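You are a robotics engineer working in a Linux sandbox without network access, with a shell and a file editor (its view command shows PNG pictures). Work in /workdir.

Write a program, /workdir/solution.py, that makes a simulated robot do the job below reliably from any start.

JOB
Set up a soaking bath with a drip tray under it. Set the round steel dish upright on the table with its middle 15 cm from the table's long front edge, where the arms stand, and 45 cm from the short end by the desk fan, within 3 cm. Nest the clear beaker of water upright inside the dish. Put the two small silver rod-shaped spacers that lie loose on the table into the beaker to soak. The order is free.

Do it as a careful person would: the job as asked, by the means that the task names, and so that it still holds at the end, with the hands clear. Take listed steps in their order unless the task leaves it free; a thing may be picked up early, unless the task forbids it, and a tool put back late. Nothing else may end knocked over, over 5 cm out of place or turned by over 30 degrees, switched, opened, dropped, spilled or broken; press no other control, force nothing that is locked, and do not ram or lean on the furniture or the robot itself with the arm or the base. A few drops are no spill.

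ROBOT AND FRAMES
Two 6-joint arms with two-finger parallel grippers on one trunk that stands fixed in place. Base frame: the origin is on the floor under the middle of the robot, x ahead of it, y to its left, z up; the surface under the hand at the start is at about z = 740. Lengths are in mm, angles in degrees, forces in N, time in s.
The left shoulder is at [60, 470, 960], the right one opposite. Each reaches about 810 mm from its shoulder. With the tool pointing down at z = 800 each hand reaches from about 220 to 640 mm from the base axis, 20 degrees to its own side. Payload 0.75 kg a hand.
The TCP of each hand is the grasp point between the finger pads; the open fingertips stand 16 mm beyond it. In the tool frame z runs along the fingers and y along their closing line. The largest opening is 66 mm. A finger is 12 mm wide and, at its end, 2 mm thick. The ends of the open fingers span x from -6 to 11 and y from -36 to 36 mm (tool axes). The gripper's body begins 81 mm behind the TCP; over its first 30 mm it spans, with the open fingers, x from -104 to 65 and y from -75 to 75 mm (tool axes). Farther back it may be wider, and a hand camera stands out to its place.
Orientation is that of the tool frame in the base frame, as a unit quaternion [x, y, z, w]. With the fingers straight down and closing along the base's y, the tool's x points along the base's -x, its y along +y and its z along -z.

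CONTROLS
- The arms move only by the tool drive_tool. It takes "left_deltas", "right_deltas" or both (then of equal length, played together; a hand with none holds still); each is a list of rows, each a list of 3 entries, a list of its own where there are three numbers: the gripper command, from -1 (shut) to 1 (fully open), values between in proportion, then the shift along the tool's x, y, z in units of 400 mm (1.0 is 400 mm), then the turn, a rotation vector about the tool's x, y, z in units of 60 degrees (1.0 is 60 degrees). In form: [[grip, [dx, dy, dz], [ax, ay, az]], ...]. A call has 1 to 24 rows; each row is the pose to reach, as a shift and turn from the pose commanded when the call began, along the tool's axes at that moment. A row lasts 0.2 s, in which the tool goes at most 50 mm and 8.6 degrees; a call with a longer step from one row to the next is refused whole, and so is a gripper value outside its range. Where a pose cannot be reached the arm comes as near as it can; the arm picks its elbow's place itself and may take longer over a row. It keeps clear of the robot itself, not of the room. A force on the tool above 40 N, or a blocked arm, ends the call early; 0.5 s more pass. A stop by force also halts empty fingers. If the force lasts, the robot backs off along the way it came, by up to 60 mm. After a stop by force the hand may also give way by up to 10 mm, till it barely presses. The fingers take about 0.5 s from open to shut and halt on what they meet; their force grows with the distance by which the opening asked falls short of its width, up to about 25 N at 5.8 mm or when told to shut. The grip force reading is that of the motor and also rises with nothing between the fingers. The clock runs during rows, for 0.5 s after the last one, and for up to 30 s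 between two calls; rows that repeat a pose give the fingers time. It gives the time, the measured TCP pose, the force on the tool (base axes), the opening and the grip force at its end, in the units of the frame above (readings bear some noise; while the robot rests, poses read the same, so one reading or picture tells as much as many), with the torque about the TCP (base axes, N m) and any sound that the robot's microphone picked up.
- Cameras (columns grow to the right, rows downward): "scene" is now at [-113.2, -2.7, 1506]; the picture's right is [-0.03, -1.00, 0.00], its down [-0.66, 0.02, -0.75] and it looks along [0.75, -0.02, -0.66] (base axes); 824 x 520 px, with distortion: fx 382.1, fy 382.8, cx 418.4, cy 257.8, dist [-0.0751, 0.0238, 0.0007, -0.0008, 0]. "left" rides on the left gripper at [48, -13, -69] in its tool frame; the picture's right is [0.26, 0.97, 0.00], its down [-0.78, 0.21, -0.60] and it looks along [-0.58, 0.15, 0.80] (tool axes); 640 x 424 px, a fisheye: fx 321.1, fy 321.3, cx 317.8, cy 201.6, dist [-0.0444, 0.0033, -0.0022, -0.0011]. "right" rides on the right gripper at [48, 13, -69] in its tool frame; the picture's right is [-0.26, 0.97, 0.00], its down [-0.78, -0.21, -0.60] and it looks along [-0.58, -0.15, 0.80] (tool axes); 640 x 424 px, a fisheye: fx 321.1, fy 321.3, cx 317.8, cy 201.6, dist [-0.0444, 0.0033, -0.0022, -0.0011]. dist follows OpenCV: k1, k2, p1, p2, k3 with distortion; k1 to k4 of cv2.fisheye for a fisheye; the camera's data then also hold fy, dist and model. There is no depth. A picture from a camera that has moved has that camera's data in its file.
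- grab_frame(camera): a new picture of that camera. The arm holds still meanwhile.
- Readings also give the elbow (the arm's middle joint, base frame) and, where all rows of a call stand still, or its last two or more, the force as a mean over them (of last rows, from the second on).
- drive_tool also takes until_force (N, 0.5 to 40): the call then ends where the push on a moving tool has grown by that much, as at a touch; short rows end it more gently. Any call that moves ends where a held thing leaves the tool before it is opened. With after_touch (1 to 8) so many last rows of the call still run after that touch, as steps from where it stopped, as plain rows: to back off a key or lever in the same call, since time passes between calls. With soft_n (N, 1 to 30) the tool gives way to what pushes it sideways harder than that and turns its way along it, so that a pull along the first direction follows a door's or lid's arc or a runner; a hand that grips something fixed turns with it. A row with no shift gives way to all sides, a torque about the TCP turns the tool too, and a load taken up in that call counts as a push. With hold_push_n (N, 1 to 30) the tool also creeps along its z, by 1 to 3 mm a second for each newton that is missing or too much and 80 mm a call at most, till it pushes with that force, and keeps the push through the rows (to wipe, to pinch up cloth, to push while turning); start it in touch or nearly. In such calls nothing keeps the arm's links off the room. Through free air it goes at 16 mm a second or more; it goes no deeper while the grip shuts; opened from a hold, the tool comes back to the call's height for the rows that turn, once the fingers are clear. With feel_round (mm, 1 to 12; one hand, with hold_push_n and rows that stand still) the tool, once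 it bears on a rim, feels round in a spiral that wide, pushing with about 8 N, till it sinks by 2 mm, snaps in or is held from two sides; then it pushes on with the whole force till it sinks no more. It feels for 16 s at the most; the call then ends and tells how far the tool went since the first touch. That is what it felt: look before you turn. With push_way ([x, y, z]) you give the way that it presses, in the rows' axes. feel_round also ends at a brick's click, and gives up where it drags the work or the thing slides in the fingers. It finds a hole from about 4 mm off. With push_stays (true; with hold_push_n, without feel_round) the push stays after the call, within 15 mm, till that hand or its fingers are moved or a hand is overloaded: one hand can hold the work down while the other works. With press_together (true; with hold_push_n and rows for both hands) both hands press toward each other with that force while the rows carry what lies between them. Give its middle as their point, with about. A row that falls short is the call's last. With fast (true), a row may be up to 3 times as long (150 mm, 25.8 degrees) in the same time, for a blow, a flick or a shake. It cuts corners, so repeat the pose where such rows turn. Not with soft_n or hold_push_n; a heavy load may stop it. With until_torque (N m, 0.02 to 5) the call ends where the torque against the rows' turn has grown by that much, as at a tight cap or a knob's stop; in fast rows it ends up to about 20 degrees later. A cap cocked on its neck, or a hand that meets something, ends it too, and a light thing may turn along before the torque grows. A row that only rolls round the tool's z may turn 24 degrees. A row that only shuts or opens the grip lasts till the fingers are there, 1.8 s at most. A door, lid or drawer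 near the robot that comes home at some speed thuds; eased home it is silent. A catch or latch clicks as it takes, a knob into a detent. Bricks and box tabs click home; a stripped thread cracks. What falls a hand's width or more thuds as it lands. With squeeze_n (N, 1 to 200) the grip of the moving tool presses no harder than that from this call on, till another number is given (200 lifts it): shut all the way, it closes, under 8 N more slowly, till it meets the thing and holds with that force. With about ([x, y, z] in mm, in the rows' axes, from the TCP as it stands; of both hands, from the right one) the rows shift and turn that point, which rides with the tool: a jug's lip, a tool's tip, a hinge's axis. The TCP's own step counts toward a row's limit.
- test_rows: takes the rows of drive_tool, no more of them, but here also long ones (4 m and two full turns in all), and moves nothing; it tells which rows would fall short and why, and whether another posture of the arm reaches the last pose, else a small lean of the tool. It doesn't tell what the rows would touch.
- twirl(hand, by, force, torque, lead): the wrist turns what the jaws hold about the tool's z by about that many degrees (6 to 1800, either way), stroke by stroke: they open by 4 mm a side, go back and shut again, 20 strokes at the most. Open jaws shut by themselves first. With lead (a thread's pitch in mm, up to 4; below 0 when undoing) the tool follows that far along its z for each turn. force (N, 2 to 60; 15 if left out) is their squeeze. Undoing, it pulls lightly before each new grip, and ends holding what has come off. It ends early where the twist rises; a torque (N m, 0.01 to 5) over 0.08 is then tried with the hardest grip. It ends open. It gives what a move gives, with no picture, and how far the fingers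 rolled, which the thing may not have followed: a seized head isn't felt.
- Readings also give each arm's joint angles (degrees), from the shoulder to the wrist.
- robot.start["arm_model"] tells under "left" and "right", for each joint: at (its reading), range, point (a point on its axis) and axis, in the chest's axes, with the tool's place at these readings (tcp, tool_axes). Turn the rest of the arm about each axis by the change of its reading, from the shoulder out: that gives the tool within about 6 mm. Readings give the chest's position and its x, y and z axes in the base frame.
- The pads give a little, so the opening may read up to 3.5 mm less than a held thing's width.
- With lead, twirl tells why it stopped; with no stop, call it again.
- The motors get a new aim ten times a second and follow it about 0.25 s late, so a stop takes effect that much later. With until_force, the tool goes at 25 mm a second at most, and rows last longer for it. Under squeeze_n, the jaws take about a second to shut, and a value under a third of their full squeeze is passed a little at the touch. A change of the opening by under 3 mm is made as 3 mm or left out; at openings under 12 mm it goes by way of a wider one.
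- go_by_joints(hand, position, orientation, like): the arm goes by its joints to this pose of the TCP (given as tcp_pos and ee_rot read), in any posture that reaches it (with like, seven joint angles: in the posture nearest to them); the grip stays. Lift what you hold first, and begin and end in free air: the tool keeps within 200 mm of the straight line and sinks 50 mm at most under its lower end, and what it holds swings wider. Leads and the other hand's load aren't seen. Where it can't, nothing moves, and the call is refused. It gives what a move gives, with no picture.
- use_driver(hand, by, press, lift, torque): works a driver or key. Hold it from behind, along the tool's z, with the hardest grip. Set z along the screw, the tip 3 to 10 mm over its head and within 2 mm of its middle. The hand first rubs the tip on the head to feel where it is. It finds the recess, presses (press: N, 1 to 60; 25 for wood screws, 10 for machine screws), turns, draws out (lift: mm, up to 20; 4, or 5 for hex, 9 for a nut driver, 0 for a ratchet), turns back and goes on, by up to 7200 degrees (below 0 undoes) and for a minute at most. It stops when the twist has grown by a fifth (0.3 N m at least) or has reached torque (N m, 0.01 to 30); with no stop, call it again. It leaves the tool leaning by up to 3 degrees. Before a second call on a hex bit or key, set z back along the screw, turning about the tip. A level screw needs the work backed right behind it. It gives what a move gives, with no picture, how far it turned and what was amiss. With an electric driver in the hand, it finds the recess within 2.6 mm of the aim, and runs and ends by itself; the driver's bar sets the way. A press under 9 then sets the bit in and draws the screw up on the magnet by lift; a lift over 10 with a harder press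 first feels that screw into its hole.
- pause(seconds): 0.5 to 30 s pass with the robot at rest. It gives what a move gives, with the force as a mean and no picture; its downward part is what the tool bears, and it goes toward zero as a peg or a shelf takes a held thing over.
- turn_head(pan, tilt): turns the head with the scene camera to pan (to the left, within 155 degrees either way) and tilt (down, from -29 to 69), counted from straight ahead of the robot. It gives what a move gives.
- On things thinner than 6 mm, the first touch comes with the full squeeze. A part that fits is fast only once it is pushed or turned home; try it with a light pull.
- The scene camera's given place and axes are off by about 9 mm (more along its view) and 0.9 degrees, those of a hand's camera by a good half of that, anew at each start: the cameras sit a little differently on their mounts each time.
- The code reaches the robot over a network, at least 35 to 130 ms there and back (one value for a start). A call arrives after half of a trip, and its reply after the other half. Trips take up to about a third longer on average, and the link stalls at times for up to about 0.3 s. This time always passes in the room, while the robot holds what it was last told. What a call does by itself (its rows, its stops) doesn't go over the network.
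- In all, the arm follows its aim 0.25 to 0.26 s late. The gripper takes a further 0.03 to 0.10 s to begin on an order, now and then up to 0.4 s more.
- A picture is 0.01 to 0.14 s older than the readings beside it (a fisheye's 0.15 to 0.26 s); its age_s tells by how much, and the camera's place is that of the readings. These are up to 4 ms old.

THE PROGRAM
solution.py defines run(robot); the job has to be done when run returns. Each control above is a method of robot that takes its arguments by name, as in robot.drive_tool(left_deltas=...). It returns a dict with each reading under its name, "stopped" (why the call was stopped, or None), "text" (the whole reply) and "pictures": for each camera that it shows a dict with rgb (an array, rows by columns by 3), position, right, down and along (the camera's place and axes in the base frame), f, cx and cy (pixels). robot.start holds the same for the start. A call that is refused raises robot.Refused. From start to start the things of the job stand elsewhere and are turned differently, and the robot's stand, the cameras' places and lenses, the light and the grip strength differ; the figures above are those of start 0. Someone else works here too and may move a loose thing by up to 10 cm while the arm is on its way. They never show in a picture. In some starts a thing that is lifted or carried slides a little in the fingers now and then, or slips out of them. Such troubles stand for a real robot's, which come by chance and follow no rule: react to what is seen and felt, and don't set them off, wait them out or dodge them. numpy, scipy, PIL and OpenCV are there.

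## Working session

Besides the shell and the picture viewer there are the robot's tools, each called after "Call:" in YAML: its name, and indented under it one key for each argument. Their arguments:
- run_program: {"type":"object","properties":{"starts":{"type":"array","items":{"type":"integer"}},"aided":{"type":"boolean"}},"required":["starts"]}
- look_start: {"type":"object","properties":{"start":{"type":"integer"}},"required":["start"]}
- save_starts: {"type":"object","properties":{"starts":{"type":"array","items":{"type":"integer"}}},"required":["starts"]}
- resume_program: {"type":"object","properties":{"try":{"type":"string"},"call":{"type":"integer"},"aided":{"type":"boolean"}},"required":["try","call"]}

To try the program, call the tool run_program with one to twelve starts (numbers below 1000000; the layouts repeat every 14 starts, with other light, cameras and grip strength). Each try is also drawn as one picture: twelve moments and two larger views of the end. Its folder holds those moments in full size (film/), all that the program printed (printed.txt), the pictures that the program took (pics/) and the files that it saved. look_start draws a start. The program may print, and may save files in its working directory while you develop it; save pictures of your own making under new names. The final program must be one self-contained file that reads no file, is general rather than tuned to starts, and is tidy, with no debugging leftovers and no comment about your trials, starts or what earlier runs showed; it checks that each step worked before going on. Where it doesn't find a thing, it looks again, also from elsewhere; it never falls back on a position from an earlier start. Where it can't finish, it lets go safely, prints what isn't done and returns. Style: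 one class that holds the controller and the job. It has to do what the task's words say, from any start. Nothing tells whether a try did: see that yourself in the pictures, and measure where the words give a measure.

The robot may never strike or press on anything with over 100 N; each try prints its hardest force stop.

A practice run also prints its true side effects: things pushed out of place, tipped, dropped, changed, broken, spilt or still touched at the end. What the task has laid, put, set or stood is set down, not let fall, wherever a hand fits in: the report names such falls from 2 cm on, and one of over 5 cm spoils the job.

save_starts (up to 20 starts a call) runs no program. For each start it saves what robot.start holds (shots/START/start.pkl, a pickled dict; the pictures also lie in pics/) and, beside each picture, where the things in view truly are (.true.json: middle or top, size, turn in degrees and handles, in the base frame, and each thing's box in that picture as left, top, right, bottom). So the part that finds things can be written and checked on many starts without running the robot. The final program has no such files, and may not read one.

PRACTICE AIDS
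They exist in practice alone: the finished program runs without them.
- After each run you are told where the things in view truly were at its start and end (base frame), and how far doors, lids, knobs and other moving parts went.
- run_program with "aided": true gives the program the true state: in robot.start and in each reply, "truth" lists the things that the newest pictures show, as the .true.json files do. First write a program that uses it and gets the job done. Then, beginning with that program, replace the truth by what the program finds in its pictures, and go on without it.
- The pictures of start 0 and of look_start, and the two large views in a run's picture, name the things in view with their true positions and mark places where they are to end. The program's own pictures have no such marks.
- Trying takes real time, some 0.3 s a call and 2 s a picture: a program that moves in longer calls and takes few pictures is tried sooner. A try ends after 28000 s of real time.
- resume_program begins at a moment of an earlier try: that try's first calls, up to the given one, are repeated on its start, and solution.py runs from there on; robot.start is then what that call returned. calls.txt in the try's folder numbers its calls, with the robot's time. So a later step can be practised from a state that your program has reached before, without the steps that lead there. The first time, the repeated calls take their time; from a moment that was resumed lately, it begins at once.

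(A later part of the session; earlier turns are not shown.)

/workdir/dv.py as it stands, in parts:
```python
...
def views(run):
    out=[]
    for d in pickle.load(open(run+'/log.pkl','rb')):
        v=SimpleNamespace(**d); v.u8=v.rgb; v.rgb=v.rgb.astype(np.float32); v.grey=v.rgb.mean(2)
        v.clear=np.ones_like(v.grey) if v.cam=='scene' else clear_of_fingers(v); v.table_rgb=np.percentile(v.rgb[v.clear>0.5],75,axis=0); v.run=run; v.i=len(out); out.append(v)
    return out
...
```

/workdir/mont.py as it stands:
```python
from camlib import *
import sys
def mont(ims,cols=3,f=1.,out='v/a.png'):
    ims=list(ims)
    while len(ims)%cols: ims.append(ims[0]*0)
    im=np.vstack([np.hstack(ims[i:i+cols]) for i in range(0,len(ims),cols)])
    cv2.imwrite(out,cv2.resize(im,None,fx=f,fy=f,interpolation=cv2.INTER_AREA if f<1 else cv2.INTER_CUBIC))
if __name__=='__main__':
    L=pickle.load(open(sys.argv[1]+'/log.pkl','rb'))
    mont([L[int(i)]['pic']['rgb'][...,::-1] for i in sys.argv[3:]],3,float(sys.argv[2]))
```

```bash
cd /workdir && cat solution.py | sed -n 820,1200p
```

```text
        seen.around = things_around(view, seen)
        return seen

    # ------------------------------------------------------------ planning

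    def spacer_grasp(self, rod, rims, margin=12.0, by_ends=False, tilt=0.0):
        """Tool axes with which the right hand can take a spacer among these vessels, or None.

        With `tilt` the hand is tipped over about the fingers' closing line. It leans far only for reach.
        """
        outward, yaw = bearing(rod.centre - self.arms["right"].points[1]), rod.yaw + 90.0 * by_ends
        yaws = sorted((yaw, yaw + 180.0), key=lambda either: abs(wrapped(either - outward / 2)))
        for lean in (0.0, 7.0, 14.0, 21.0, 28.0):
            reached = False
            for either in yaws:
                rot = turn(heading(yaw + 90.0) * tilt) @ pointing(either, lean, outward)
                pos = rod.centre - rot @ PAD
                if all(self.posture("right", pos - back * rot[:, 2], rot) is not None for back in (0, 125)):
                    reached = True
                    if room(pos, rot, SPACER_GAP, rims) > margin:
                        return rot
            if reached and lean > 10:
                break
        return None

    def clearest_hold(self, rod):
        """The plainest way of taking a spacer with both fingertips about level and clear of the things around it."""
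        holds = []
        for by_ends, gap, aside in SPACER_HOLDS:
            for tilt in (0.0, 15.0, -15.0):
                rot = self.spacer_grasp(rod, self.rims, 8.0, by_ends, tilt)
                if rot is not None:
                    shift = aside * rot[:, 1] + 3.0 * np.sign(tilt) * heading(rod.yaw + 90.0 * by_ends)
                    width, slant = SPACER_LENGTH if by_ends else SPACER_WIDTH, abs(rot[2, 1])
                    x, y, _ = np.abs((rod.around + 18.0 * UP - rod.centre - shift) @ rot).T
                    flaws = np.sum((x < 13.5) & (y < gap / 2 + 14.0)) / 12 + (slant * (gap + width) / 5.5) ** 2
                    holds.append(SimpleNamespace(rot=rot, gap=gap, shift=shift, width=width, flaws=flaws,
                                                 press=1.0 + slant * (gap - width) / 2))
                    if flaws < 1:
                        return holds[-1]
        if not holds:
            raise RuntimeError("the hand has no room at a spacer")
        return min(holds, key=lambda hold: hold.flaws)

    def wall_grasp(self, vessel, rim, shifts):
        """The pose in which to pinch a vessel's wall so that it can be carried through these shifts."""
        outward, options = bearing(rim.centre + shifts[-1] - self.arms[vessel.hand].points[1]), []
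        for side in range(-90, 91, 15):
            inward = outward + side
            if vessel is BEAKER and rim.spout is not None and abs(wrapped(inward + 180 - rim.spout)) < 40:
                continue
            for yaw in (inward - 90, inward + 90):
                for lean in (0.0, 8.0, 16.0):
                    rot = turn(heading(inward) * lean * -np.sign(side)) @ pointing(yaw, vessel.flare, inward)
                    pos = rim.centre - heading(inward) * vessel.pinch - vessel.depth * UP - rot[:, 0] * PAD[0]
                    options.append((8 * lean + abs(side) + abs(wrapped(yaw)) / 3, pos, rot))
        others = {name: centre for name, centre in self.rims.items() if name != vessel.name}
        for _, pos, rot in sorted(options, key=lambda option: option[0]):
            ends = pos, pos + shifts[-1]
            passed = [pos + shift for shift in shifts] + [end - 70.0 * rot[:, 2] for end in ends]
            if (all(self.posture(vessel.hand, point, rot) is not None for point in passed)
                    and all(room(end, rot, WALL_GAP, others) > 8 for end in ends)):
                return pos, rot
        raise RuntimeError(f"there is no way to take the {vessel.name}")

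    def in_dish(self, point):
        return apart(point, self.rims[DISH.name]) < DISH.radius - BEAKER.radius

    def route(self, vessel, start, end):
        """Shifts that carry a vessel just over the table, and the beaker over the dish's rim; the last sets it down."""
        way = at_height(end - start, 0.0)
        over = [share for share in np.linspace(0.0, 1.0, 41)
                if apart(start + share * way, self.rims[DISH.name]) < DISH.radius + BEAKER.radius + 20]
        if vessel is DISH or not over:
            return [LIFT * UP, way + LIFT * UP, way]
        table = -DISH.floor * self.in_dish(start) * UP
        low, high = table + LIFT * UP, table + OVER_DISH * UP
        before = [low, over[0] * way + low] if over[0] > 0 else []
        after = [over[-1] * way + low, way + low] if over[-1] < 1 else []
        return (before + [over[0] * way + high, over[-1] * way + high] + after
                + [way + table + DISH.floor * self.in_dish(end) * UP])

    def blocks_dish(self, beaker, margin=25.0):
        return off_path(beaker, self.rims[DISH.name], self.goal) < DISH.radius + BEAKER.radius + margin

    def free_spot(self):
        """The nearest bare spot for the beaker that leaves the spacers and the dish's way free."""
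        beaker = self.rims[BEAKER.name]
        spots = grid((self.corner[0] + 90, -600), (self.corner[0] + 200, -130), beaker[2], 25.0).reshape(-1, 3)
        for spot in sorted(spots, key=lambda spot: apart(spot, beaker)):
            if (apart(spot, beaker) > 40 and not self.blocks_dish(spot, 45.0) and is_bare(self.overview, spot, 45.0)
                    and all(self.spacer_grasp(rod, {BEAKER.name: spot}, 30.0) is not None for rod in self.spacers)):
                return spot
        raise RuntimeError("there is no free spot for the beaker")

    # ------------------------------------------------------------ handling

    def grip(self, hand, name, width, clearance):
        """Shut the fingers on a thing of this width, which passes over everything when lifted by `clearance`."""
        pos, rot = self.pose(hand)
        self.held = SimpleNamespace(name=name, hand=hand, pos=pos, rot=rot, width=width, clearance=clearance,
                                    rims=dict(self.rims))
        self.arms[hand].squeeze = FIRM
        self.set_gap(hand, 0.0)
        self.check_hold()

    def check_hold(self):
        if not max(EMPTY_GAP, self.held.width - 4.5) <= self.gap(self.held.hand) <= self.held.width + 3.0:
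            raise RuntimeError(f"the {self.held.name} is not held as it should be")

    def let_go(self):
        """Open the fingers and draw them back."""
        hand = self.held.hand
        self.set_gap(hand, WALL_GAP)
        self.held = None
        pos, rot = self.pose(hand)
        self.move(hand, pos - 60.0 * rot[:, 2], speed=80.0)

    def carry(self, vessel, rim, target):
        """Take a vessel by its wall and stand it at a target."""
        hand = vessel.hand
        pos, rot = self.wall_grasp(vessel, rim, self.route(vessel, rim.centre, target))
        self.travel(hand, pos - rot[:, 2] * max(70.0, SAFE_Z - pos[2]), rot, WALL_GAP)
        self.move(hand, pos - rot[:, 2] * 55.0, rot)
        near = self.confirm(vessel, hand)
        pos = pos + near.level - rim.centre
        self.settle(hand, pos - rot[:, 2] * 40.0, rot, speed=80.0, within=2.5)
        self.confirm(vessel, hand)
        self.move(hand, pos, rot, speed=60.0, free=False)
        if self.pose(hand)[0][2] > pos[2] + 8:
            raise RuntimeError(f"the fingers met the {vessel.name} too early")
        self.grip(hand, vessel.name, WALL_WIDTH, LIFT if vessel is DISH else OVER_DISH)
        pos, shifts = self.held.pos, self.route(vessel, near.level, target)
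        for shift in shifts[:-1]:
            self.settle(hand, pos + shift, rot, speed=90.0, within=5.0)
            self.rims[vessel.name] = near.level + at_height(shift, 0.0)
            self.check_hold()
        if vessel is BEAKER and self.in_dish(target):
            self.confirm(DISH, hand)
        self.touch_down(hand, pos + shifts[-1], rot)
        if (self.pose(hand)[0] - pos - shifts[-1])[2] > 22:
            raise RuntimeError(f"the {vessel.name} came down on something")
        self.let_go()
        self.rims[vessel.name] = near.level + shifts[-1]

    def move_beaker_aside(self):
        self.park("left")
        rim = self.inspect(BEAKER)
        self.carry(BEAKER, rim, self.free_spot())
        self.inspect(BEAKER)

    def move_dish_aside(self):
        self.park("right")
        rim = self.inspect(DISH)
        self.carry(DISH, rim, np.array([self.goal[0], rim.centre[1] + 90.0, rim.centre[2]]))
        self.park("left")

    def make_room(self, rod):
        """Move a vessel that keeps the right hand from taking this spacer, or that it cannot reach into."""
        if self.spacer_grasp(rod, {DISH.name: self.rims[DISH.name]}) is None:
            if self.in_dish(self.rims[BEAKER.name]):
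                self.move_beaker_aside()
            self.move_dish_aside()
        if self.spacer_grasp(rod, self.rims) is None or self.over_beaker(0.0) is None:
            self.move_beaker_aside()

    def take_spacer(self, rod):
        """Take a spacer off the table, aiming anew from ever nearer."""
        rot = self.spacer_grasp(rod, self.rims)
        if rot is None:
            raise RuntimeError("the hand has no room at a spacer")
        self.travel("right", rod.centre - rot @ PAD - 125.0 * rot[:, 2], rot, SPACER_GAP)
        seen = self.spacer_near(rod, 20.0)
        hold = self.clearest_hold(seen)
        rot, back = hold.rot, -hold.rot[:, 2]
        if np.linalg.norm(turn_of(rot @ self.pose("right")[1].T)) > 10:
            self.move("right", seen.centre - rot @ PAD + 125.0 * back, rot)
        self.move("right", seen.centre - rot @ PAD + 45.0 * back, rot, speed=120.0, gap=max(hold.gap, SPACER_GAP))
        pos = self.spacer_near(seen, 10.0).centre - rot @ PAD + hold.shift
        if len(seen.around) > 12:
            self.settle("right", pos + 26.0 * back, rot, speed=80.0, gap=hold.gap)
        self.settle("right", pos + 12.0 * back, rot, speed=80.0, within=2.0)
        if self.pose("right")[0][2] > pos[2] + 17:
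            raise RuntimeError("the fingers met something beside the spacer")
        self.touch_down("right", pos + 2.0 * UP, rot, hold.press)
        self.grip("right", "spacer", hold.width, 130.0)
        self.arms["right"].squeeze = GENTLE
        self.move("right", self.held.pos + 50.0 * back, rot, speed=100.0)
        self.check_hold()

    def over_beaker(self, yaw):
        """Upright tool axes, near this yaw, with which the right hand reaches into the beaker."""
        for more in (0, 30, -30, 60, -60, 90, -90):
            rot = pointing(yaw + more)
            if all(self.posture("right", self.rims[BEAKER.name] + z * UP - rot @ PAD, rot) is not None
                   for z in (30.0, -RELEASE_DEPTH)):
                return rot
        return None

    def soak_spacer(self):
        """Lower the held spacer as far into the beaker as the fingers fit, and let go of it there.

        On the way it points across the table, so that it could not roll toward the front edge.
        """
        pos, rot = self.pose("right")
        beaker, rot = self.rims[BEAKER.name], self.over_beaker(np.clip(bearing(-rot[:, 0]), -20.0, 20.0))
        if rot is None:
            raise RuntimeError("the hand does not reach into the beaker")
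        beside = at_height(beaker + 95.0 * heading(bearing(pos - beaker)), pos[2])
        self.move("right", beside, rot, speed=150.0)
        self.travel("right", beaker + 20.0 * UP - rot @ PAD, rot, speed=150.0)
        self.check_hold()
        self.rims[BEAKER.name] = self.confirm(BEAKER, "right").centre
        mouth = self.rims[BEAKER.name] - rot @ PAD
        self.settle("right", mouth - 10.0 * UP, rot, speed=60.0, within=2.0)
        self.confirm(BEAKER, "right")
        depth = RELEASE_DEPTH - 0.6 * (self.held.width - SPACER_WIDTH)
        self.move("right", mouth - depth * UP, rot, speed=40.0, free=False)
        self.check_hold()
        self.set_gap("right", self.held.width + 6.5)
        self.set_gap("right", 0.0)
        if self.gap("right") < EMPTY_GAP:
            self.held = None
            self.soaking += 1
        self.move("right", mouth + 30.0 * UP, rot, speed=80.0)
        if self.held:
            raise RuntimeError("the spacer did not leave the fingers")

    def recover(self):
        """After a mishap, put back what is still held and lift the hands clear."""
        held = self.held
        if held and self.gap(held.hand) >= EMPTY_GAP:
            if apart(self.pose(held.hand)[0], held.pos) > 15:
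                self.rise(held.hand, held.pos[2] + held.clearance)
                self.move(held.hand, at_height(held.pos, self.pose(held.hand)[0][2]), held.rot, speed=90.0)
            self.touch_down(held.hand, held.pos, held.rot)
            self.let_go()
            self.rims = held.rims
        self.held = None
        for hand in SIDE:
            self.rise(hand)

    # ------------------------------------------------------------ the job

    def prepare(self):
        """Calibrate both arms, measure the table and find the dish."""
        self.park("right")
        if not self.arms["left"].calibrated:
            self.calibrate("left")
        if self.goal is None:
            self.find_table()
        self.arms["left"].table_z = self.inspect(DISH).centre[2] - DISH.height
        self.park("left")
        self.calibrate("right")
        return True

    def soak_spacers(self):
        """Put the spacers into the beaker; whether both are in it."""
        self.park("left")
        for wide in (False, True):
            self.find_spacers(wide)
            rim = self.inspect(BEAKER)
            self.arms["right"].table_z = rim.centre[2] - BEAKER.height - DISH.floor * self.in_dish(rim.centre)
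            while self.spacers:
                self.make_room(self.spacers[0])
                self.take_spacer(self.spacers.pop(0))
                self.soak_spacer()
            if self.soaking == SPACER_COUNT:
                return True
        rim = self.inspect(BEAKER)
        return rods_in_beaker(rim.view, rim.centre) > SPACER_COUNT - 0.65

    def place_dish(self):
        """Stand the dish at its place, moving the beaker out of its way first."""
        if BEAKER.name not in self.rims:
            self.inspect(BEAKER)
        for _ in range(4):
            self.park("right")
            rim = self.inspect(DISH)
            self.note_rim(BEAKER, [rim.view])
            if apart(rim.centre, self.goal) < (NEAR_ENOUGH if self.in_dish(self.rims[BEAKER.name]) else CLOSE):
                return
            if self.blocks_dish(self.rims[BEAKER.name]):
                self.move_beaker_aside()
            else:
                self.carry(DISH, rim, self.goal)
        raise RuntimeError("the dish is not at its place")

    def nest_beaker(self):
        """Stand the beaker in the middle of the dish."""
        self.park("left")
        for _ in range(3):
            dish = self.inspect(DISH, "right").centre
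            if apart(dish, self.goal) > 2 * NEAR_ENOUGH:
                raise RuntimeError("the dish has left its place")
            rim = self.inspect(BEAKER)
            floor = dish[2] - DISH.height + DISH.floor
            if apart(rim.centre, dish) < NEAR_ENOUGH and abs(rim.centre[2] - BEAKER.height - floor) < 14:
                return
            self.carry(BEAKER, rim, dish)
        raise RuntimeError("the beaker does not stand in the dish")

    def stack_vessels(self):
        """Place the dish, nest the beaker in it, and see that both have stayed there."""
        self.place_dish()
        self.nest_beaker()
        self.park("right")
        rim = self.inspect(DISH)
        self.note_rim(BEAKER, [rim.view])
        if apart(rim.centre, self.goal) > NEAR_ENOUGH or not self.in_dish(self.rims[BEAKER.name]):
            raise RuntimeError("the dish or the beaker has left its place")
        return True

    def clear_hands(self):
        for hand in SIDE:
            self.park(hand)
        return True

    def attempt(self, step, tries):
        """Do a step, getting clear and starting it anew after each mishap; whether it was done."""
        for _ in range(tries):
            try:
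                self.recover()
                return step()
            except (RuntimeError, ValueError, cv2.error) as mishap:
                print(f"Mishap: {mishap}.")
        return False

    def run(self):
        soaked = stacked = False
        if self.attempt(self.prepare, 3):
            for _ in range(2):
                soaked = self.attempt(self.soak_spacers, 8)
                stacked = self.attempt(self.stack_vessels, 8)
                if soaked:
                    break
        cleared = self.attempt(self.clear_hands, 3)
        for done, what in ((soaked, "both spacers in the beaker"), (cleared, "the hands clear"),
                           (stacked, "the dish at its place with the beaker in it")):
            print(f"{'Done' if done else 'NOT done'}: {what}.")


def run(robot):
    SoakingBath(robot).run()
```

```bash
cd /workdir && cat runs/023_start134/pics/321_right.json && cat > inb2.py <<'EOF'
import glob, sys, cv2, numpy as np
from mont import mont
ims=[]
for run in sorted(sum([glob.glob('runs/'+p) for p in sys.argv[1:]],[])):
    f=sorted(glob.glob(run+'/pics/*_right.png'))[-1]
    im=cv2.imread(f)[60:300,200:440]
    im=cv2.resize(im,None,fx=1.5,fy=1.5,interpolation=cv2.INTER_CUBIC)
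    cv2.putText(im,run[14:],(2,16),0,.6,(0,0,255),2)
    ims.append(im)
mont(ims,4,1)
EOF
python3 inb2.py '023_*'
```

```text
{"position": [371.7, -83.6, 1014.2], "right": [0.2225, 0.9748, 0.0106], "down": [0.7459, -0.1773, 0.6421], "along": [0.6278, -0.1349, -0.7665], "f": 321.1, "cx": 317.8, "cy": 201.6, "fy": 321.3, "dist": [-0.0444, 0.0033, -0.0022, -0.0011], "model": "fisheye", "age_s": 0.229}
```

View /workdir/v/a.png

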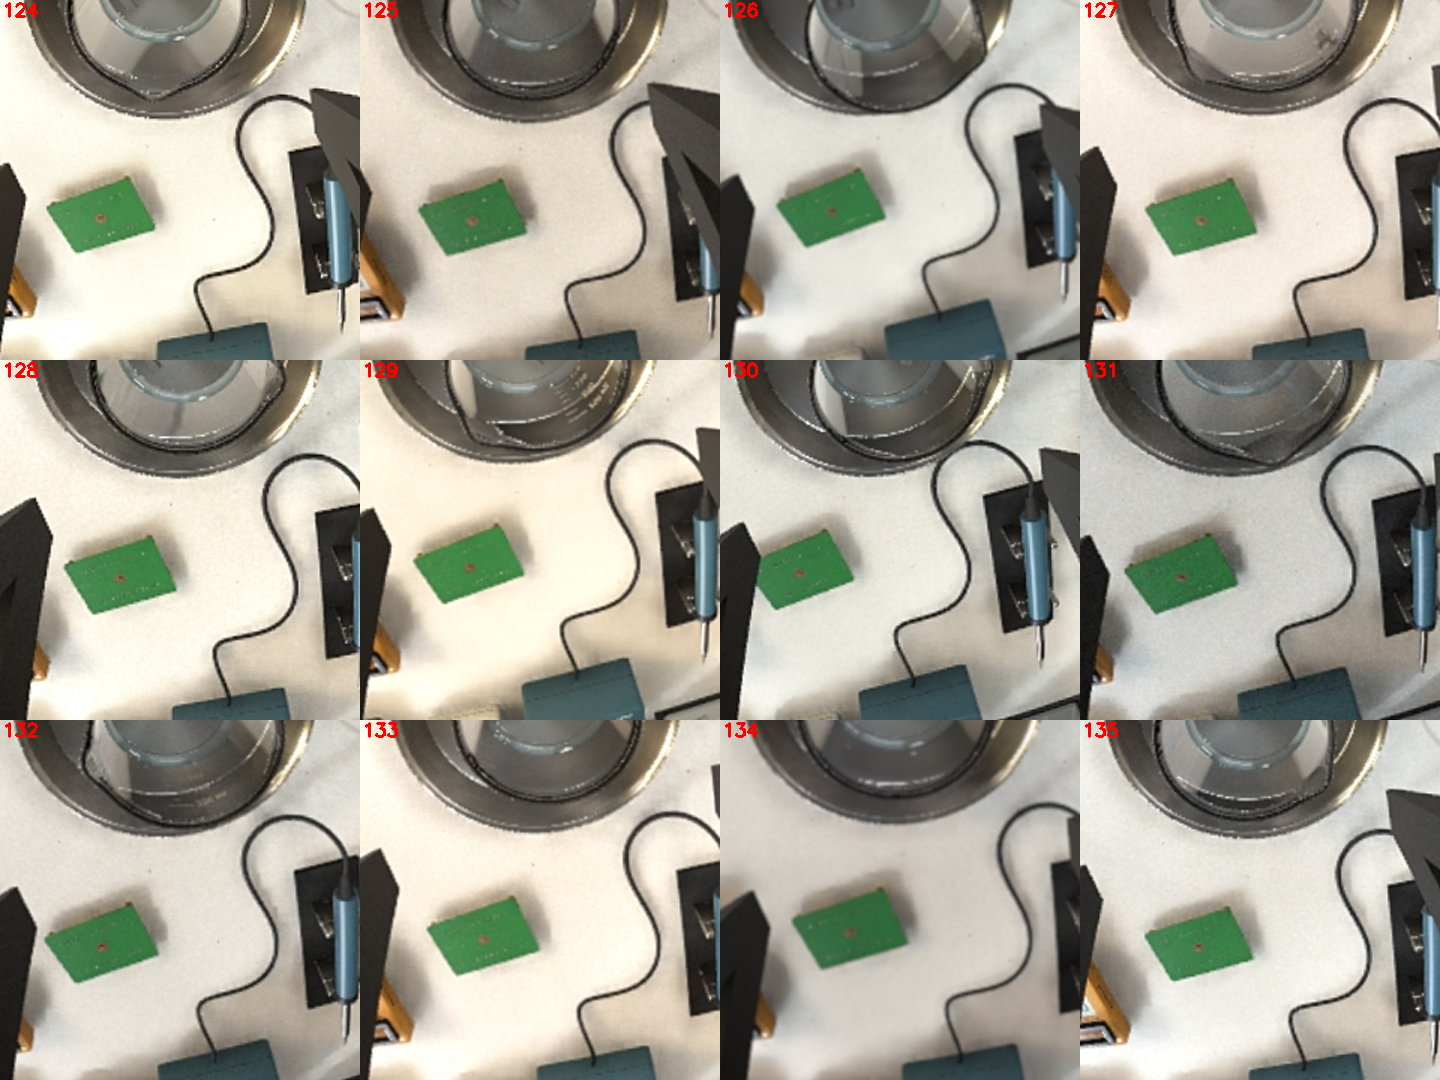

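```bash
cd /workdir && sed -i 's/\[60:300,200:440\]/[0:120,245:365]/; s/fx=1.5,fy=1.5/fx=3,fy=3/' inb2.py && python3 inb2.py '023_*'
```

```text
(no output)
```

View /workdir/v/a.png

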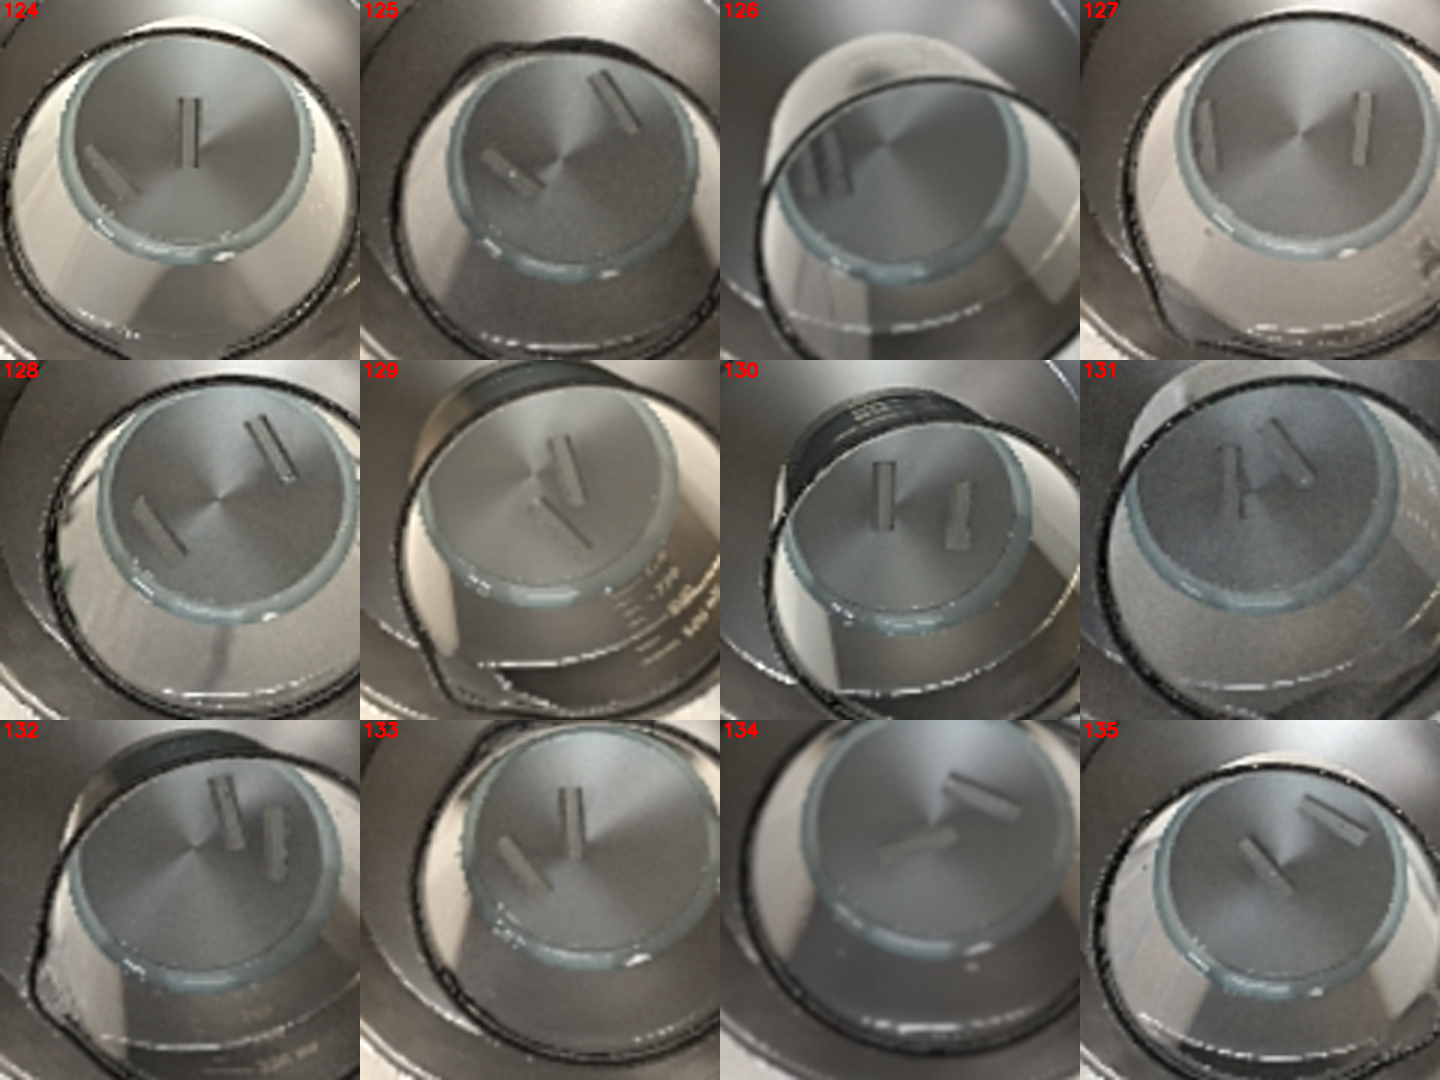

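```bash
cd /workdir && cut -c1-200 runs/023_start134/calls.txt | sed -n '60,230p' | awk '{printf "%s | ", $0; if (NR%3==0) print ""}' | cut -c1-400 | head -70
```

```text
60 102.5 s drive_tool | 61 103.8 s drive_tool | 62 105.2 s drive_tool | 
63 107.2 s drive_tool | 64 108.4 s drive_tool | 65 109.6 s drive_tool | 
66 110.8 s drive_tool | 67 112.0 s drive_tool | 68 113.2 s drive_tool | 
69 114.5 s drive_tool | 70 115.5 s drive_tool | 71 116.9 s drive_tool | 
72 118.9 s drive_tool | 73 120.1 s drive_tool | 74 124.7 s drive_tool | 
75 124.8 s grab_frame | 76 128.2 s drive_tool | 77 128.3 s grab_frame | 
78 130.5 s drive_tool | 79 130.6 s grab_frame | 80 132.3 s drive_tool | 
81 133.5 s drive_tool | 82 134.7 s drive_tool | 83 135.9 s drive_tool | 
84 137.1 s drive_tool | 85 138.1 s drive_tool | 86 139.5 s drive_tool | 
87 141.2 s drive_tool | 88 143.6 s drive_tool | 89 145.4 s drive_tool | 
90 147.9 s drive_tool | 91 149.3 s drive_tool | 92 150.5 s drive_tool | 
93 153.7 s drive_tool | 94 153.8 s grab_frame | 95 155.6 s drive_tool | 
96 155.7 s grab_frame | 97 157.5 s drive_tool | 98 157.6 s grab_frame | 
99 160.1 s drive_tool | 100 160.2 s grab_frame | 101 162.0 s drive_tool | 
102 162.1 s grab_frame | 103 163.9 s drive_tool | 104 164.0 s grab_frame | 
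105 179.2 s drive_tool | 106 179.3 s grab_frame | 107 182.9 s drive_tool | 
108 182.9 s grab_frame | 109 185.2 s drive_tool | 110 185.2 s grab_frame | 
111 187.0 s drive_tool | 112 188.4 s drive_tool | 113 189.6 s drive_tool | 
114 190.8 s drive_tool | 115 192.0 s drive_tool | 116 193.0 s drive_tool | 
117 194.4 s drive_tool | 118 196.2 s drive_tool | 119 198.6 s drive_tool | 
120 200.3 s drive_tool | 121 202.3 s drive_tool | 122 202.4 s grab_frame | 
123 204.1 s drive_tool | 124 204.1 s grab_frame | 125 206.0 s drive_tool | 
126 207.3 s drive_tool | 127 208.7 s drive_tool | 128 210.9 s drive_tool | 
129 212.1 s drive_tool | 130 215.3 s drive_tool | 131 215.4 s grab_frame | 
132 217.2 s drive_tool | 133 217.3 s grab_frame | 134 219.1 s drive_tool | 
135 219.2 s grab_frame | 136 221.6 s drive_tool | 137 221.7 s grab_frame | 
138 223.5 s drive_tool | 139 223.6 s grab_frame | 140 225.4 s drive_tool | 
141 225.5 s grab_frame | 142 227.9 s drive_tool | 143 228.0 s grab_frame | 
144 229.8 s drive_tool | 145 229.9 s grab_frame | 146 231.7 s drive_tool | 
147 231.8 s grab_frame | 148 234.6 s drive_tool | 149 234.7 s grab_frame | 
150 236.5 s drive_tool | 151 236.6 s grab_frame | 152 238.4 s drive_tool | 
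153 238.5 s grab_frame | 154 241.1 s drive_tool | 155 241.2 s grab_frame | 
156 242.8 s drive_tool | 157 242.9 s grab_frame | 158 244.5 s drive_tool | 
159 244.6 s grab_frame | 160 277.9 s drive_tool | 161 278.0 s grab_frame | 
162 279.4 s drive_tool | 163 279.5 s grab_frame | 164 282.3 s drive_tool | 
165 284.7 s drive_tool | 166 284.8 s grab_frame | 167 287.8 s drive_tool | 
168 289.2 s drive_tool | 169 289.3 s grab_frame | 170 290.8 s drive_tool | 
171 291.9 s drive_tool | 172 293.1 s drive_tool | 173 293.2 s grab_frame | 
174 295.3 s drive_tool | 175 296.7 s drive_tool | 176 298.0 s drive_tool | 
177 299.2 s drive_tool | 178 300.4 s drive_tool | 179 305.0 s drive_tool | 
180 306.2 s drive_tool | 181 307.6 s drive_tool | 182 308.7 s drive_tool | 
183 309.9 s drive_tool | 184 311.3 s drive_tool | 185 312.7 s drive_tool | 
186 314.2 s drive_tool | 187 315.8 s drive_tool | 188 316.8 s drive_tool | 
189 319.0 s drive_tool | 190 321.0 s drive_tool | 191 322.2 s drive_tool | 
192 323.9 s drive_tool | 193 326.6 s drive_tool | 194 326.6 s grab_frame | 
195 330.7 s drive_tool | 196 333.5 s drive_tool | 197 333.6 s grab_frame | 
198 337.0 s drive_tool | 199 337.1 s grab_frame | 200 340.3 s drive_tool | 
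201 341.5 s drive_tool | 202 341.6 s grab_frame | 203 343.0 s drive_tool | 
204 343.1 s grab_frame | 205 345.1 s drive_tool | 206 346.5 s drive_tool | 
207 347.9 s drive_tool | 208 351.7 s drive_tool | 209 353.5 s drive_tool | 
210 356.3 s drive_tool | 211 356.4 s grab_frame | 212 358.0 s drive_tool | 
213 359.2 s drive_tool | 214 360.4 s drive_tool | 215 361.6 s drive_tool | 
216 362.8 s drive_tool | 217 364.0 s drive_tool | 218 365.4 s drive_tool | 
219 366.4 s drive_tool | 220 367.8 s drive_tool | 221 369.8 s drive_tool | 
222 372.8 s drive_tool | 223 372.9 s grab_frame | 224 374.5 s drive_tool | 
225 374.6 s grab_frame | 226 377.8 s drive_tool | 227 381.4 s drive_tool | 
228 381.4 s grab_frame | 229 385.6 s drive_tool | 230 388.2 s drive_tool | 
```

View /workdir/runs/023_start134/film.png

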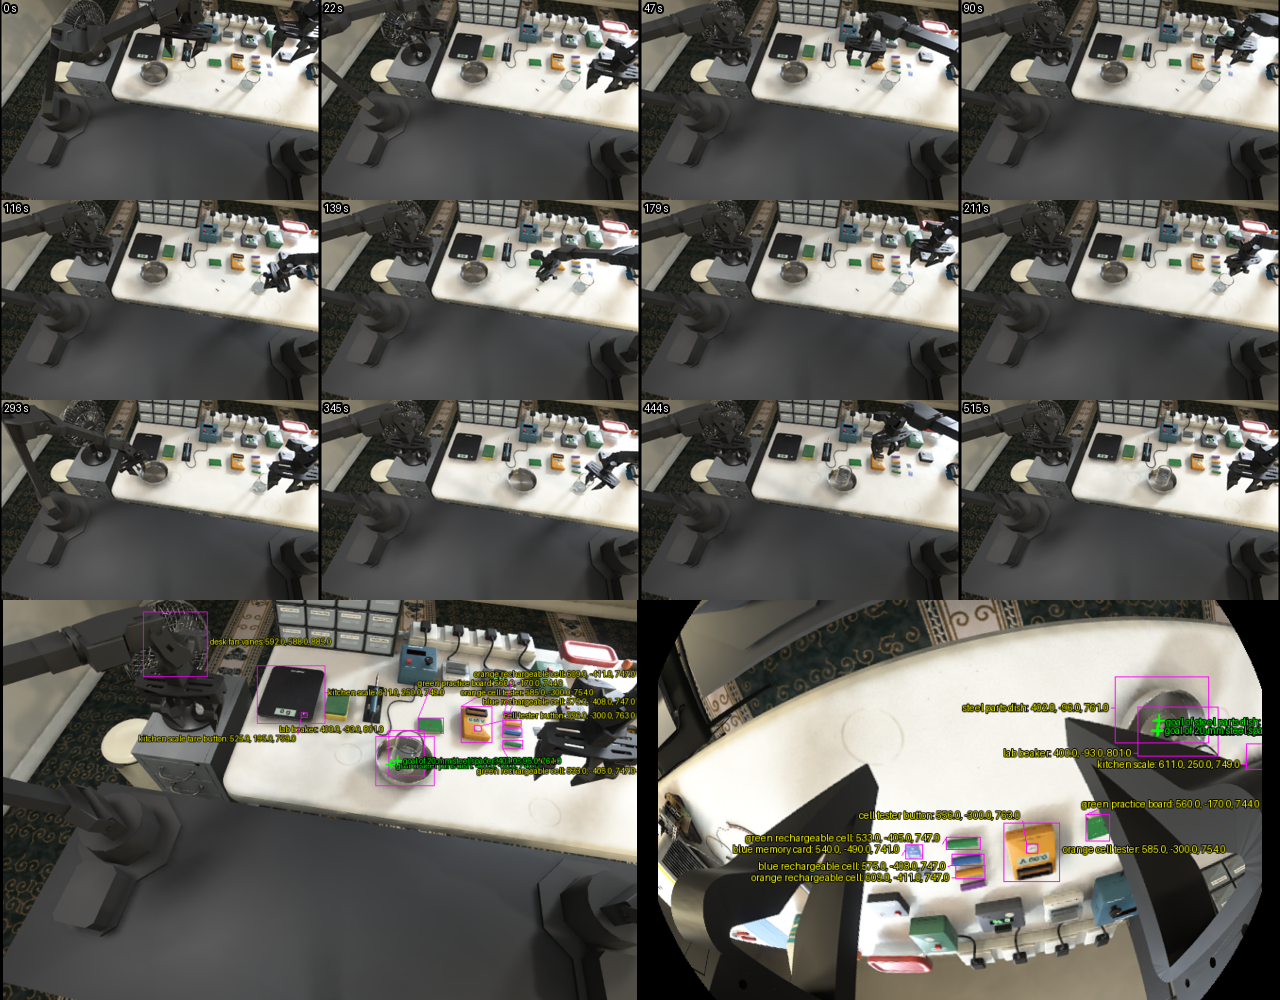

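```bash
cd /workdir && sed -n '1,76p' runs/023_start134/calls.txt | awk '{printf "%s | ", $0; if (NR%5==0) print ""}'; echo; sed -n '230,300p' runs/023_start134/calls.txt | awk '{printf "%s | ", $0; if (NR%5==0) print ""}'; echo; ls runs/023_start134/pics/*.png | xargs -n1 basename | tr '\n' ' '
```

```text
1 1.8 s drive_tool | 2 4.8 s drive_tool | 3 4.9 s grab_frame | 4 7.1 s drive_tool | 5 7.2 s grab_frame | 
6 9.2 s drive_tool | 7 9.3 s grab_frame | 8 11.6 s drive_tool | 9 11.6 s grab_frame | 10 15.3 s drive_tool | 
11 15.5 s grab_frame | 12 17.3 s drive_tool | 13 17.4 s grab_frame | 14 19.2 s drive_tool | 15 19.3 s grab_frame | 
16 21.7 s drive_tool | 17 21.8 s grab_frame | 18 23.6 s drive_tool | 19 23.7 s grab_frame | 20 25.6 s drive_tool | 
21 25.6 s grab_frame | 22 30.7 s drive_tool | 23 30.8 s grab_frame | 24 35.8 s drive_tool | 25 35.9 s grab_frame | 
26 39.2 s drive_tool | 27 39.2 s grab_frame | 28 41.8 s drive_tool | 29 43.2 s drive_tool | 30 43.3 s grab_frame | 
31 45.5 s drive_tool | 32 45.6 s grab_frame | 33 47.4 s drive_tool | 34 47.5 s grab_frame | 35 49.9 s drive_tool | 
36 49.9 s grab_frame | 37 52.0 s drive_tool | 38 54.4 s drive_tool | 39 54.5 s grab_frame | 40 56.3 s drive_tool | 
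41 56.4 s grab_frame | 42 58.2 s drive_tool | 43 58.3 s grab_frame | 44 60.7 s drive_tool | 45 60.9 s grab_frame | 
46 62.7 s drive_tool | 47 62.8 s grab_frame | 48 64.6 s drive_tool | 49 64.7 s grab_frame | 50 89.6 s drive_tool | 
51 89.7 s grab_frame | 52 91.1 s drive_tool | 53 92.3 s drive_tool | 54 92.4 s grab_frame | 55 97.4 s drive_tool | 
56 98.6 s drive_tool | 57 98.7 s grab_frame | 58 100.1 s drive_tool | 59 100.2 s grab_frame | 60 102.5 s drive_tool | 
61 103.8 s drive_tool | 62 105.2 s drive_tool | 63 107.2 s drive_tool | 64 108.4 s drive_tool | 65 109.6 s drive_tool | 
66 110.8 s drive_tool | 67 112.0 s drive_tool | 68 113.2 s drive_tool | 69 114.5 s drive_tool | 70 115.5 s drive_tool | 
71 116.9 s drive_tool | 72 118.9 s drive_tool | 73 120.1 s drive_tool | 74 124.7 s drive_tool | 75 124.8 s grab_frame | 
76 128.2 s drive_tool | 
230 388.2 s drive_tool | 231 388.3 s grab_frame | 232 390.1 s drive_tool | 233 390.2 s grab_frame | 234 392.0 s drive_tool | 
235 392.1 s grab_frame | 236 394.5 s drive_tool | 237 394.6 s grab_frame | 238 396.4 s drive_tool | 239 396.5 s grab_frame | 
240 398.3 s drive_tool | 241 398.4 s grab_frame | 242 420.9 s drive_tool | 243 421.0 s grab_frame | 244 423.1 s drive_tool | 
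245 423.2 s grab_frame | 246 425.0 s drive_tool | 247 425.1 s grab_frame | 248 426.9 s drive_tool | 249 427.0 s grab_frame | 
250 429.5 s drive_tool | 251 429.5 s grab_frame | 252 431.4 s drive_tool | 253 431.4 s grab_frame | 254 433.3 s drive_tool | 
255 433.4 s grab_frame | 256 435.8 s drive_tool | 257 435.9 s grab_frame | 258 437.7 s drive_tool | 259 437.8 s grab_frame | 
260 439.6 s drive_tool | 261 439.7 s grab_frame | 262 442.5 s drive_tool | 263 442.6 s grab_frame | 264 444.4 s drive_tool | 
265 444.5 s grab_frame | 266 446.3 s drive_tool | 267 446.4 s grab_frame | 268 449.0 s drive_tool | 269 449.1 s grab_frame | 
270 450.8 s drive_tool | 271 450.9 s grab_frame | 272 452.5 s drive_tool | 273 452.6 s grab_frame | 274 485.1 s drive_tool | 
275 485.2 s grab_frame | 276 486.6 s drive_tool | 277 486.7 s grab_frame | 278 490.1 s drive_tool | 279 493.8 s drive_tool | 
280 493.8 s grab_frame | 281 497.9 s drive_tool | 282 500.7 s drive_tool | 283 500.8 s grab_frame | 284 502.4 s drive_tool | 
285 502.4 s grab_frame | 286 505.7 s drive_tool | 287 509.3 s drive_tool | 288 509.3 s grab_frame | 289 513.4 s drive_tool | 
290 514.6 s drive_tool | 
000_left.png 000_right.png 000_scene.png 003_left.png 006_left.png 008_left.png 010_left.png 013_left.png 015_left.png 017_left.png 020_left.png 022_left.png 024_left.png 027_left.png 030_left.png 032_left.png 036_right.png 038_right.png 041_right.png 043_right.png 047_right.png 049_right.png 051_right.png 054_right.png 056_right.png 058_right.png 061_right.png 064_right.png 068_right.png 070_right.png 090_right.png 092_right.png 094_right.png 112_right.png 114_right.png 117_right.png 119_right.png 121_right.png 124_right.png 127_right.png 129_right.png 131_right.png 145_right.png 147_right.png 155_right.png 157_right.png 159_right.png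 161_right.png 164_right.png 166_right.png 168_right.png 170_right.png 172_right.png 174_right.png 177_right.png 179_right.png 181_right.png 183_right.png 185_right.png 188_right.png 190_right.png 193_left.png 196_left.png 201_left.png 224_left.png 227_right.png 229_right.png 232_right.png 234_right.png 242_right.png 255_right.png 257_right.png 260_left.png 264_right.png 266_right.png 268_right.png 270_right.png 272_right.png 274_right.png 277_right.png 279_right.png 281_right.png 283_right.png 285_right.png 287_right.png 289_right.png 291_right.png 293_right.png 295_right.png 297_right.png 300_right.png 302_right.png 304_right.png 306_right.png 308_right.png 311_right.png 313_right.png 316_left.png 319_right.png 321_right.png 324_left.png 
```

```bash
cd /workdir && python3 - <<'EOF'
import cv2
from mont import mont
n=['061','064','068','070','090','092','094','129','131','145','147','188','190','311','313']
ims=[]
for k in n:
    im=cv2.imread(f'runs/023_start134/pics/{k}_right.png')
    cv2.putText(im,k,(5,25),0,.9,(0,0,255),2); ims.append(im)
mont(ims,3,0.75)
EOF
```

```text
(no output)
```

View /workdir/v/a.png

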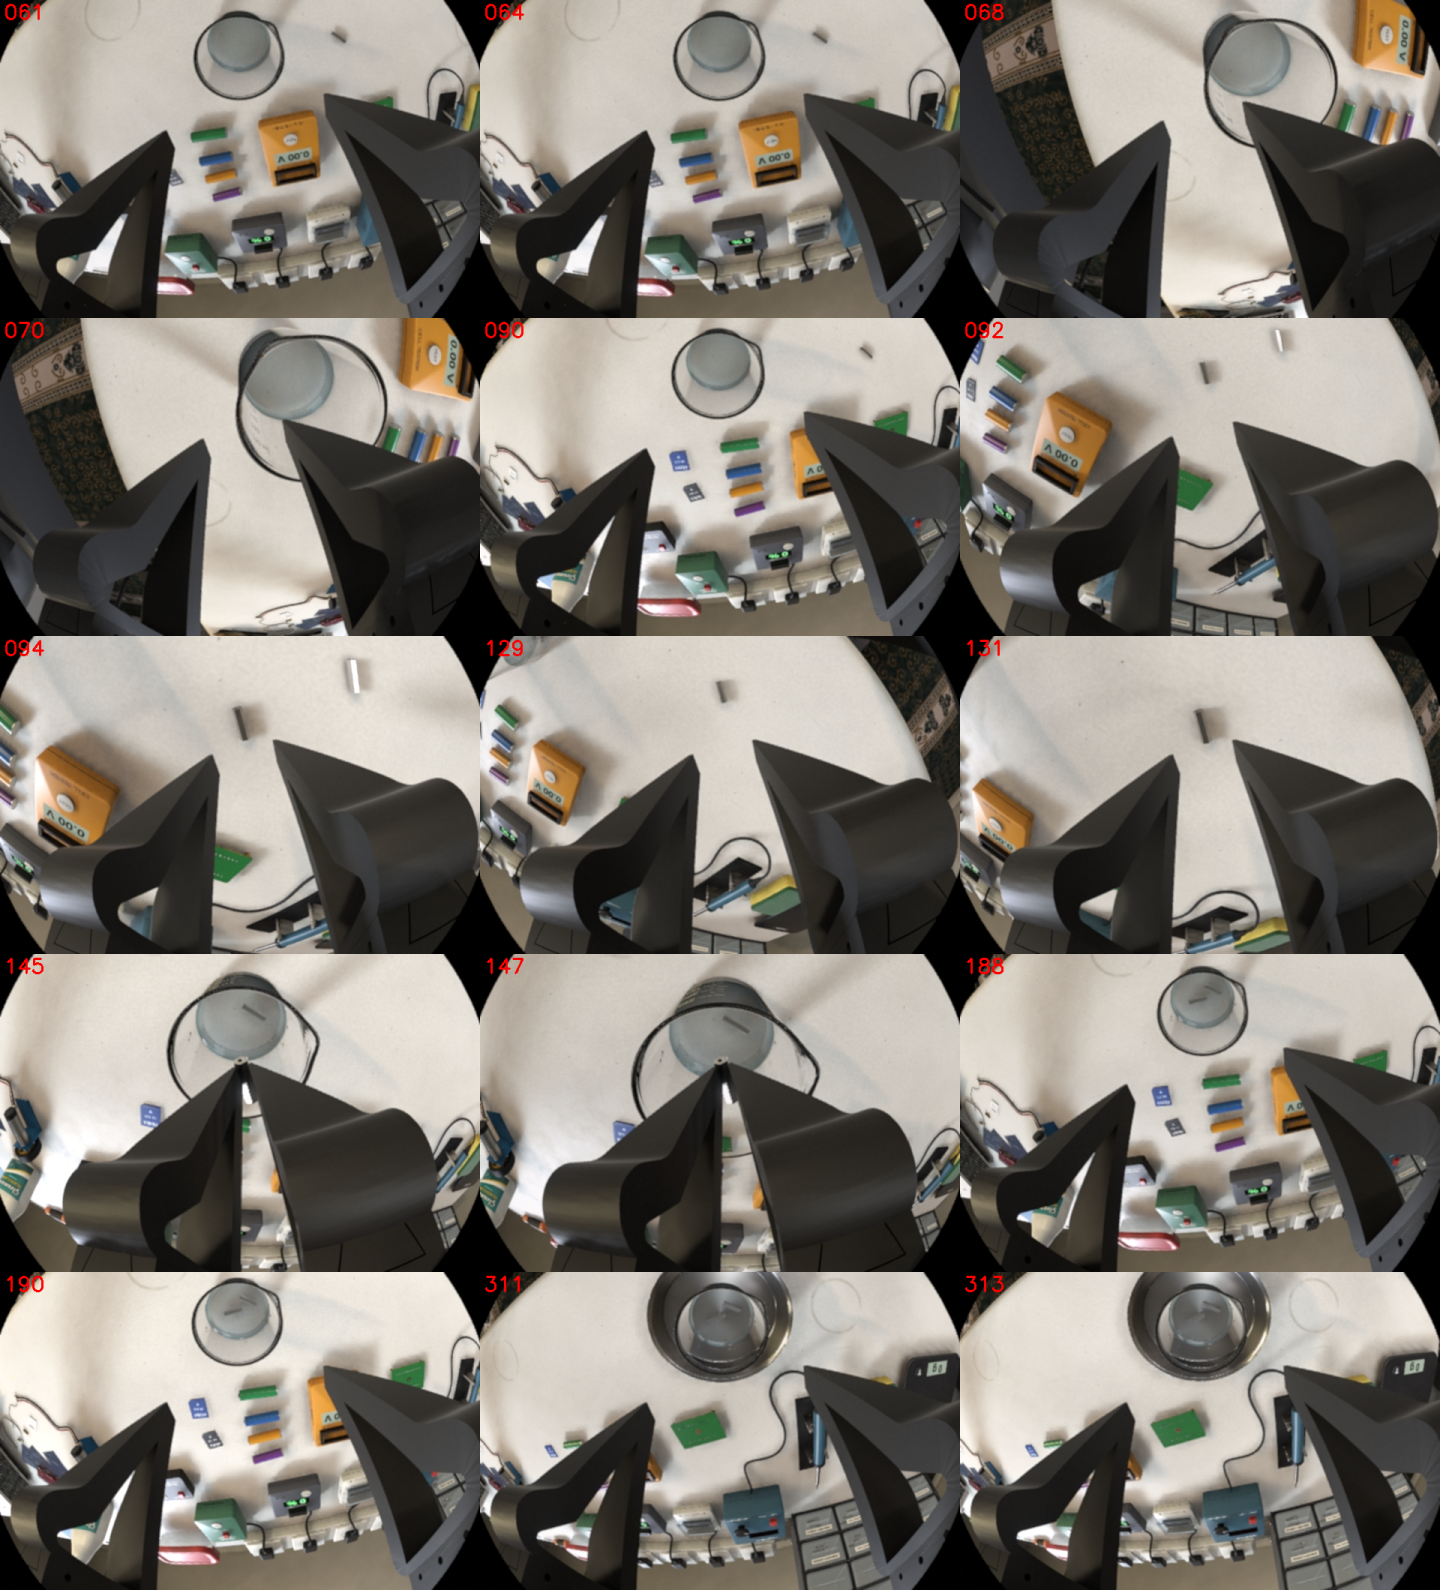

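```bash
cd /workdir && cat dv.py | head -40; ls dev src; ls runs/*/log.pkl | wc -l
```

```text
import pickle,glob,sys,numpy as np,cv2,importlib
from types import SimpleNamespace
import sol
from sol import *
from mont import mont
np.set_printoptions(precision=1,suppress=True,linewidth=200)
def views(run):
    out=[]
    for d in pickle.load(open(run+'/log.pkl','rb')):
        v=SimpleNamespace(**d); v.u8=v.rgb; v.rgb=v.rgb.astype(np.float32); v.grey=v.rgb.mean(2)
        v.clear=np.ones_like(v.grey) if v.cam=='scene' else clear_of_fingers(v); v.table_rgb=np.percentile(v.rgb[v.clear>0.5],75,axis=0); v.run=run; v.i=len(out); out.append(v)
    return out
def tr(v,k): return [x for x in v.truth if k in x['name']]
def dots(im,U,col=(0,0,255),f=1):
    for u in np.reshape(U,(-1,2))*f:
        if np.abs(u).max()<5000: cv2.circle(im,(int(round(u[0]*8)),int(round(u[1]*8))),8,col,-1,cv2.LINE_AA,3)
def overlay(v):
    im=v.u8[...,::-1].copy()
    for x in tr(v,'dish'): dots(im,project(v,circle(at_height(x['centre'],782),73)))
    for x in tr(v,'beaker'): dots(im,project(v,circle(at_height(x['centre'],x['foot_top_z'][1]),35,30)))
    for x in tr(v,'spacer'): dots(im,project(v,[x['centre']]))
    for x in tr(v,'strip'):
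        f=x['top'][0]-135; l=x['top'][1]+590
        dots(im,project(v,np.r_[np.linspace([f,l,740],[f,l-1000,740],70),np.linspace([f,l,740],[f+400,l,740],30)]))
    cv2.drawContours(im,cv2.findContours((v.clear>.5).astype(np.uint8),cv2.RETR_LIST,cv2.CHAIN_APPROX_NONE)[0],-1,(0,255,0),1)
    cv2.putText(im,f'{v.run[5:]} {v.i} {v.tag}',(5,415),0,.6,(255,255,0),2)
    return cv2.resize(im,(640,424))
if __name__=='__main__':
    V=views(sys.argv[1]); mont([overlay(V[int(i)]) for i in sys.argv[3:]],3,float(sys.argv[2]))
dev:
base.py
e1.py
e2.py
e3.py
e4.py
e5.py
fall.py
far.py
full.py
hook.py
near.py

src:
a_head.py
b_geom.py
c_calib.py
d_see.py
e_ctrl.py
f_look.py
g_job.py
z_run.py
64
```

```bash
cd /workdir && cmp sol.py solution.py; cat mk.sh; python3 - <<'EOF'
from dv import *
V=views('runs/020_start112')
for v in V:
    if v.cam=='right': print(v.i,v.tag,[ (x['name'][:12],x['centre']) for x in v.truth if 'spacer' in x['name'] or 'beaker' in x['name']] if v.truth else None)
EOF
```

```text
#!/bin/bash
# mk.sh [dev file]: build solution.py
cd /workdir
if [ -n "$1" ]; then cat src/[a-y]_*.py dev/hook.py $1 > solution.py; else cat src/[a-z]_*.py > solution.py; fi
cat src/[a-y]_*.py > sol.py
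python3 -c "import ast;ast.parse(open('solution.py').read())"
13 calibrate None
14 calibrate None
15 calibrate None
16 calibrate None
17 find_spacers None
18 find_spacers None
19 find_spacers None
20 find_spacers None
21 find_spacers None
22 find_spacers None
23 inspect None
24 inspect None
25 confirm None
26 confirm None
27 inspect None
28 spacer_near None
29 spacer_near None
30 confirm None
31 confirm None
32 spacer_near None
33 spacer_near None
34 confirm None
35 confirm None
40 inspect None
41 inspect None
42 confirm None
43 confirm None
44 confirm None
45 inspect None
46 inspect Nonecmp: EOF on ‘sol.py’ after byte 60368, line 1161
```

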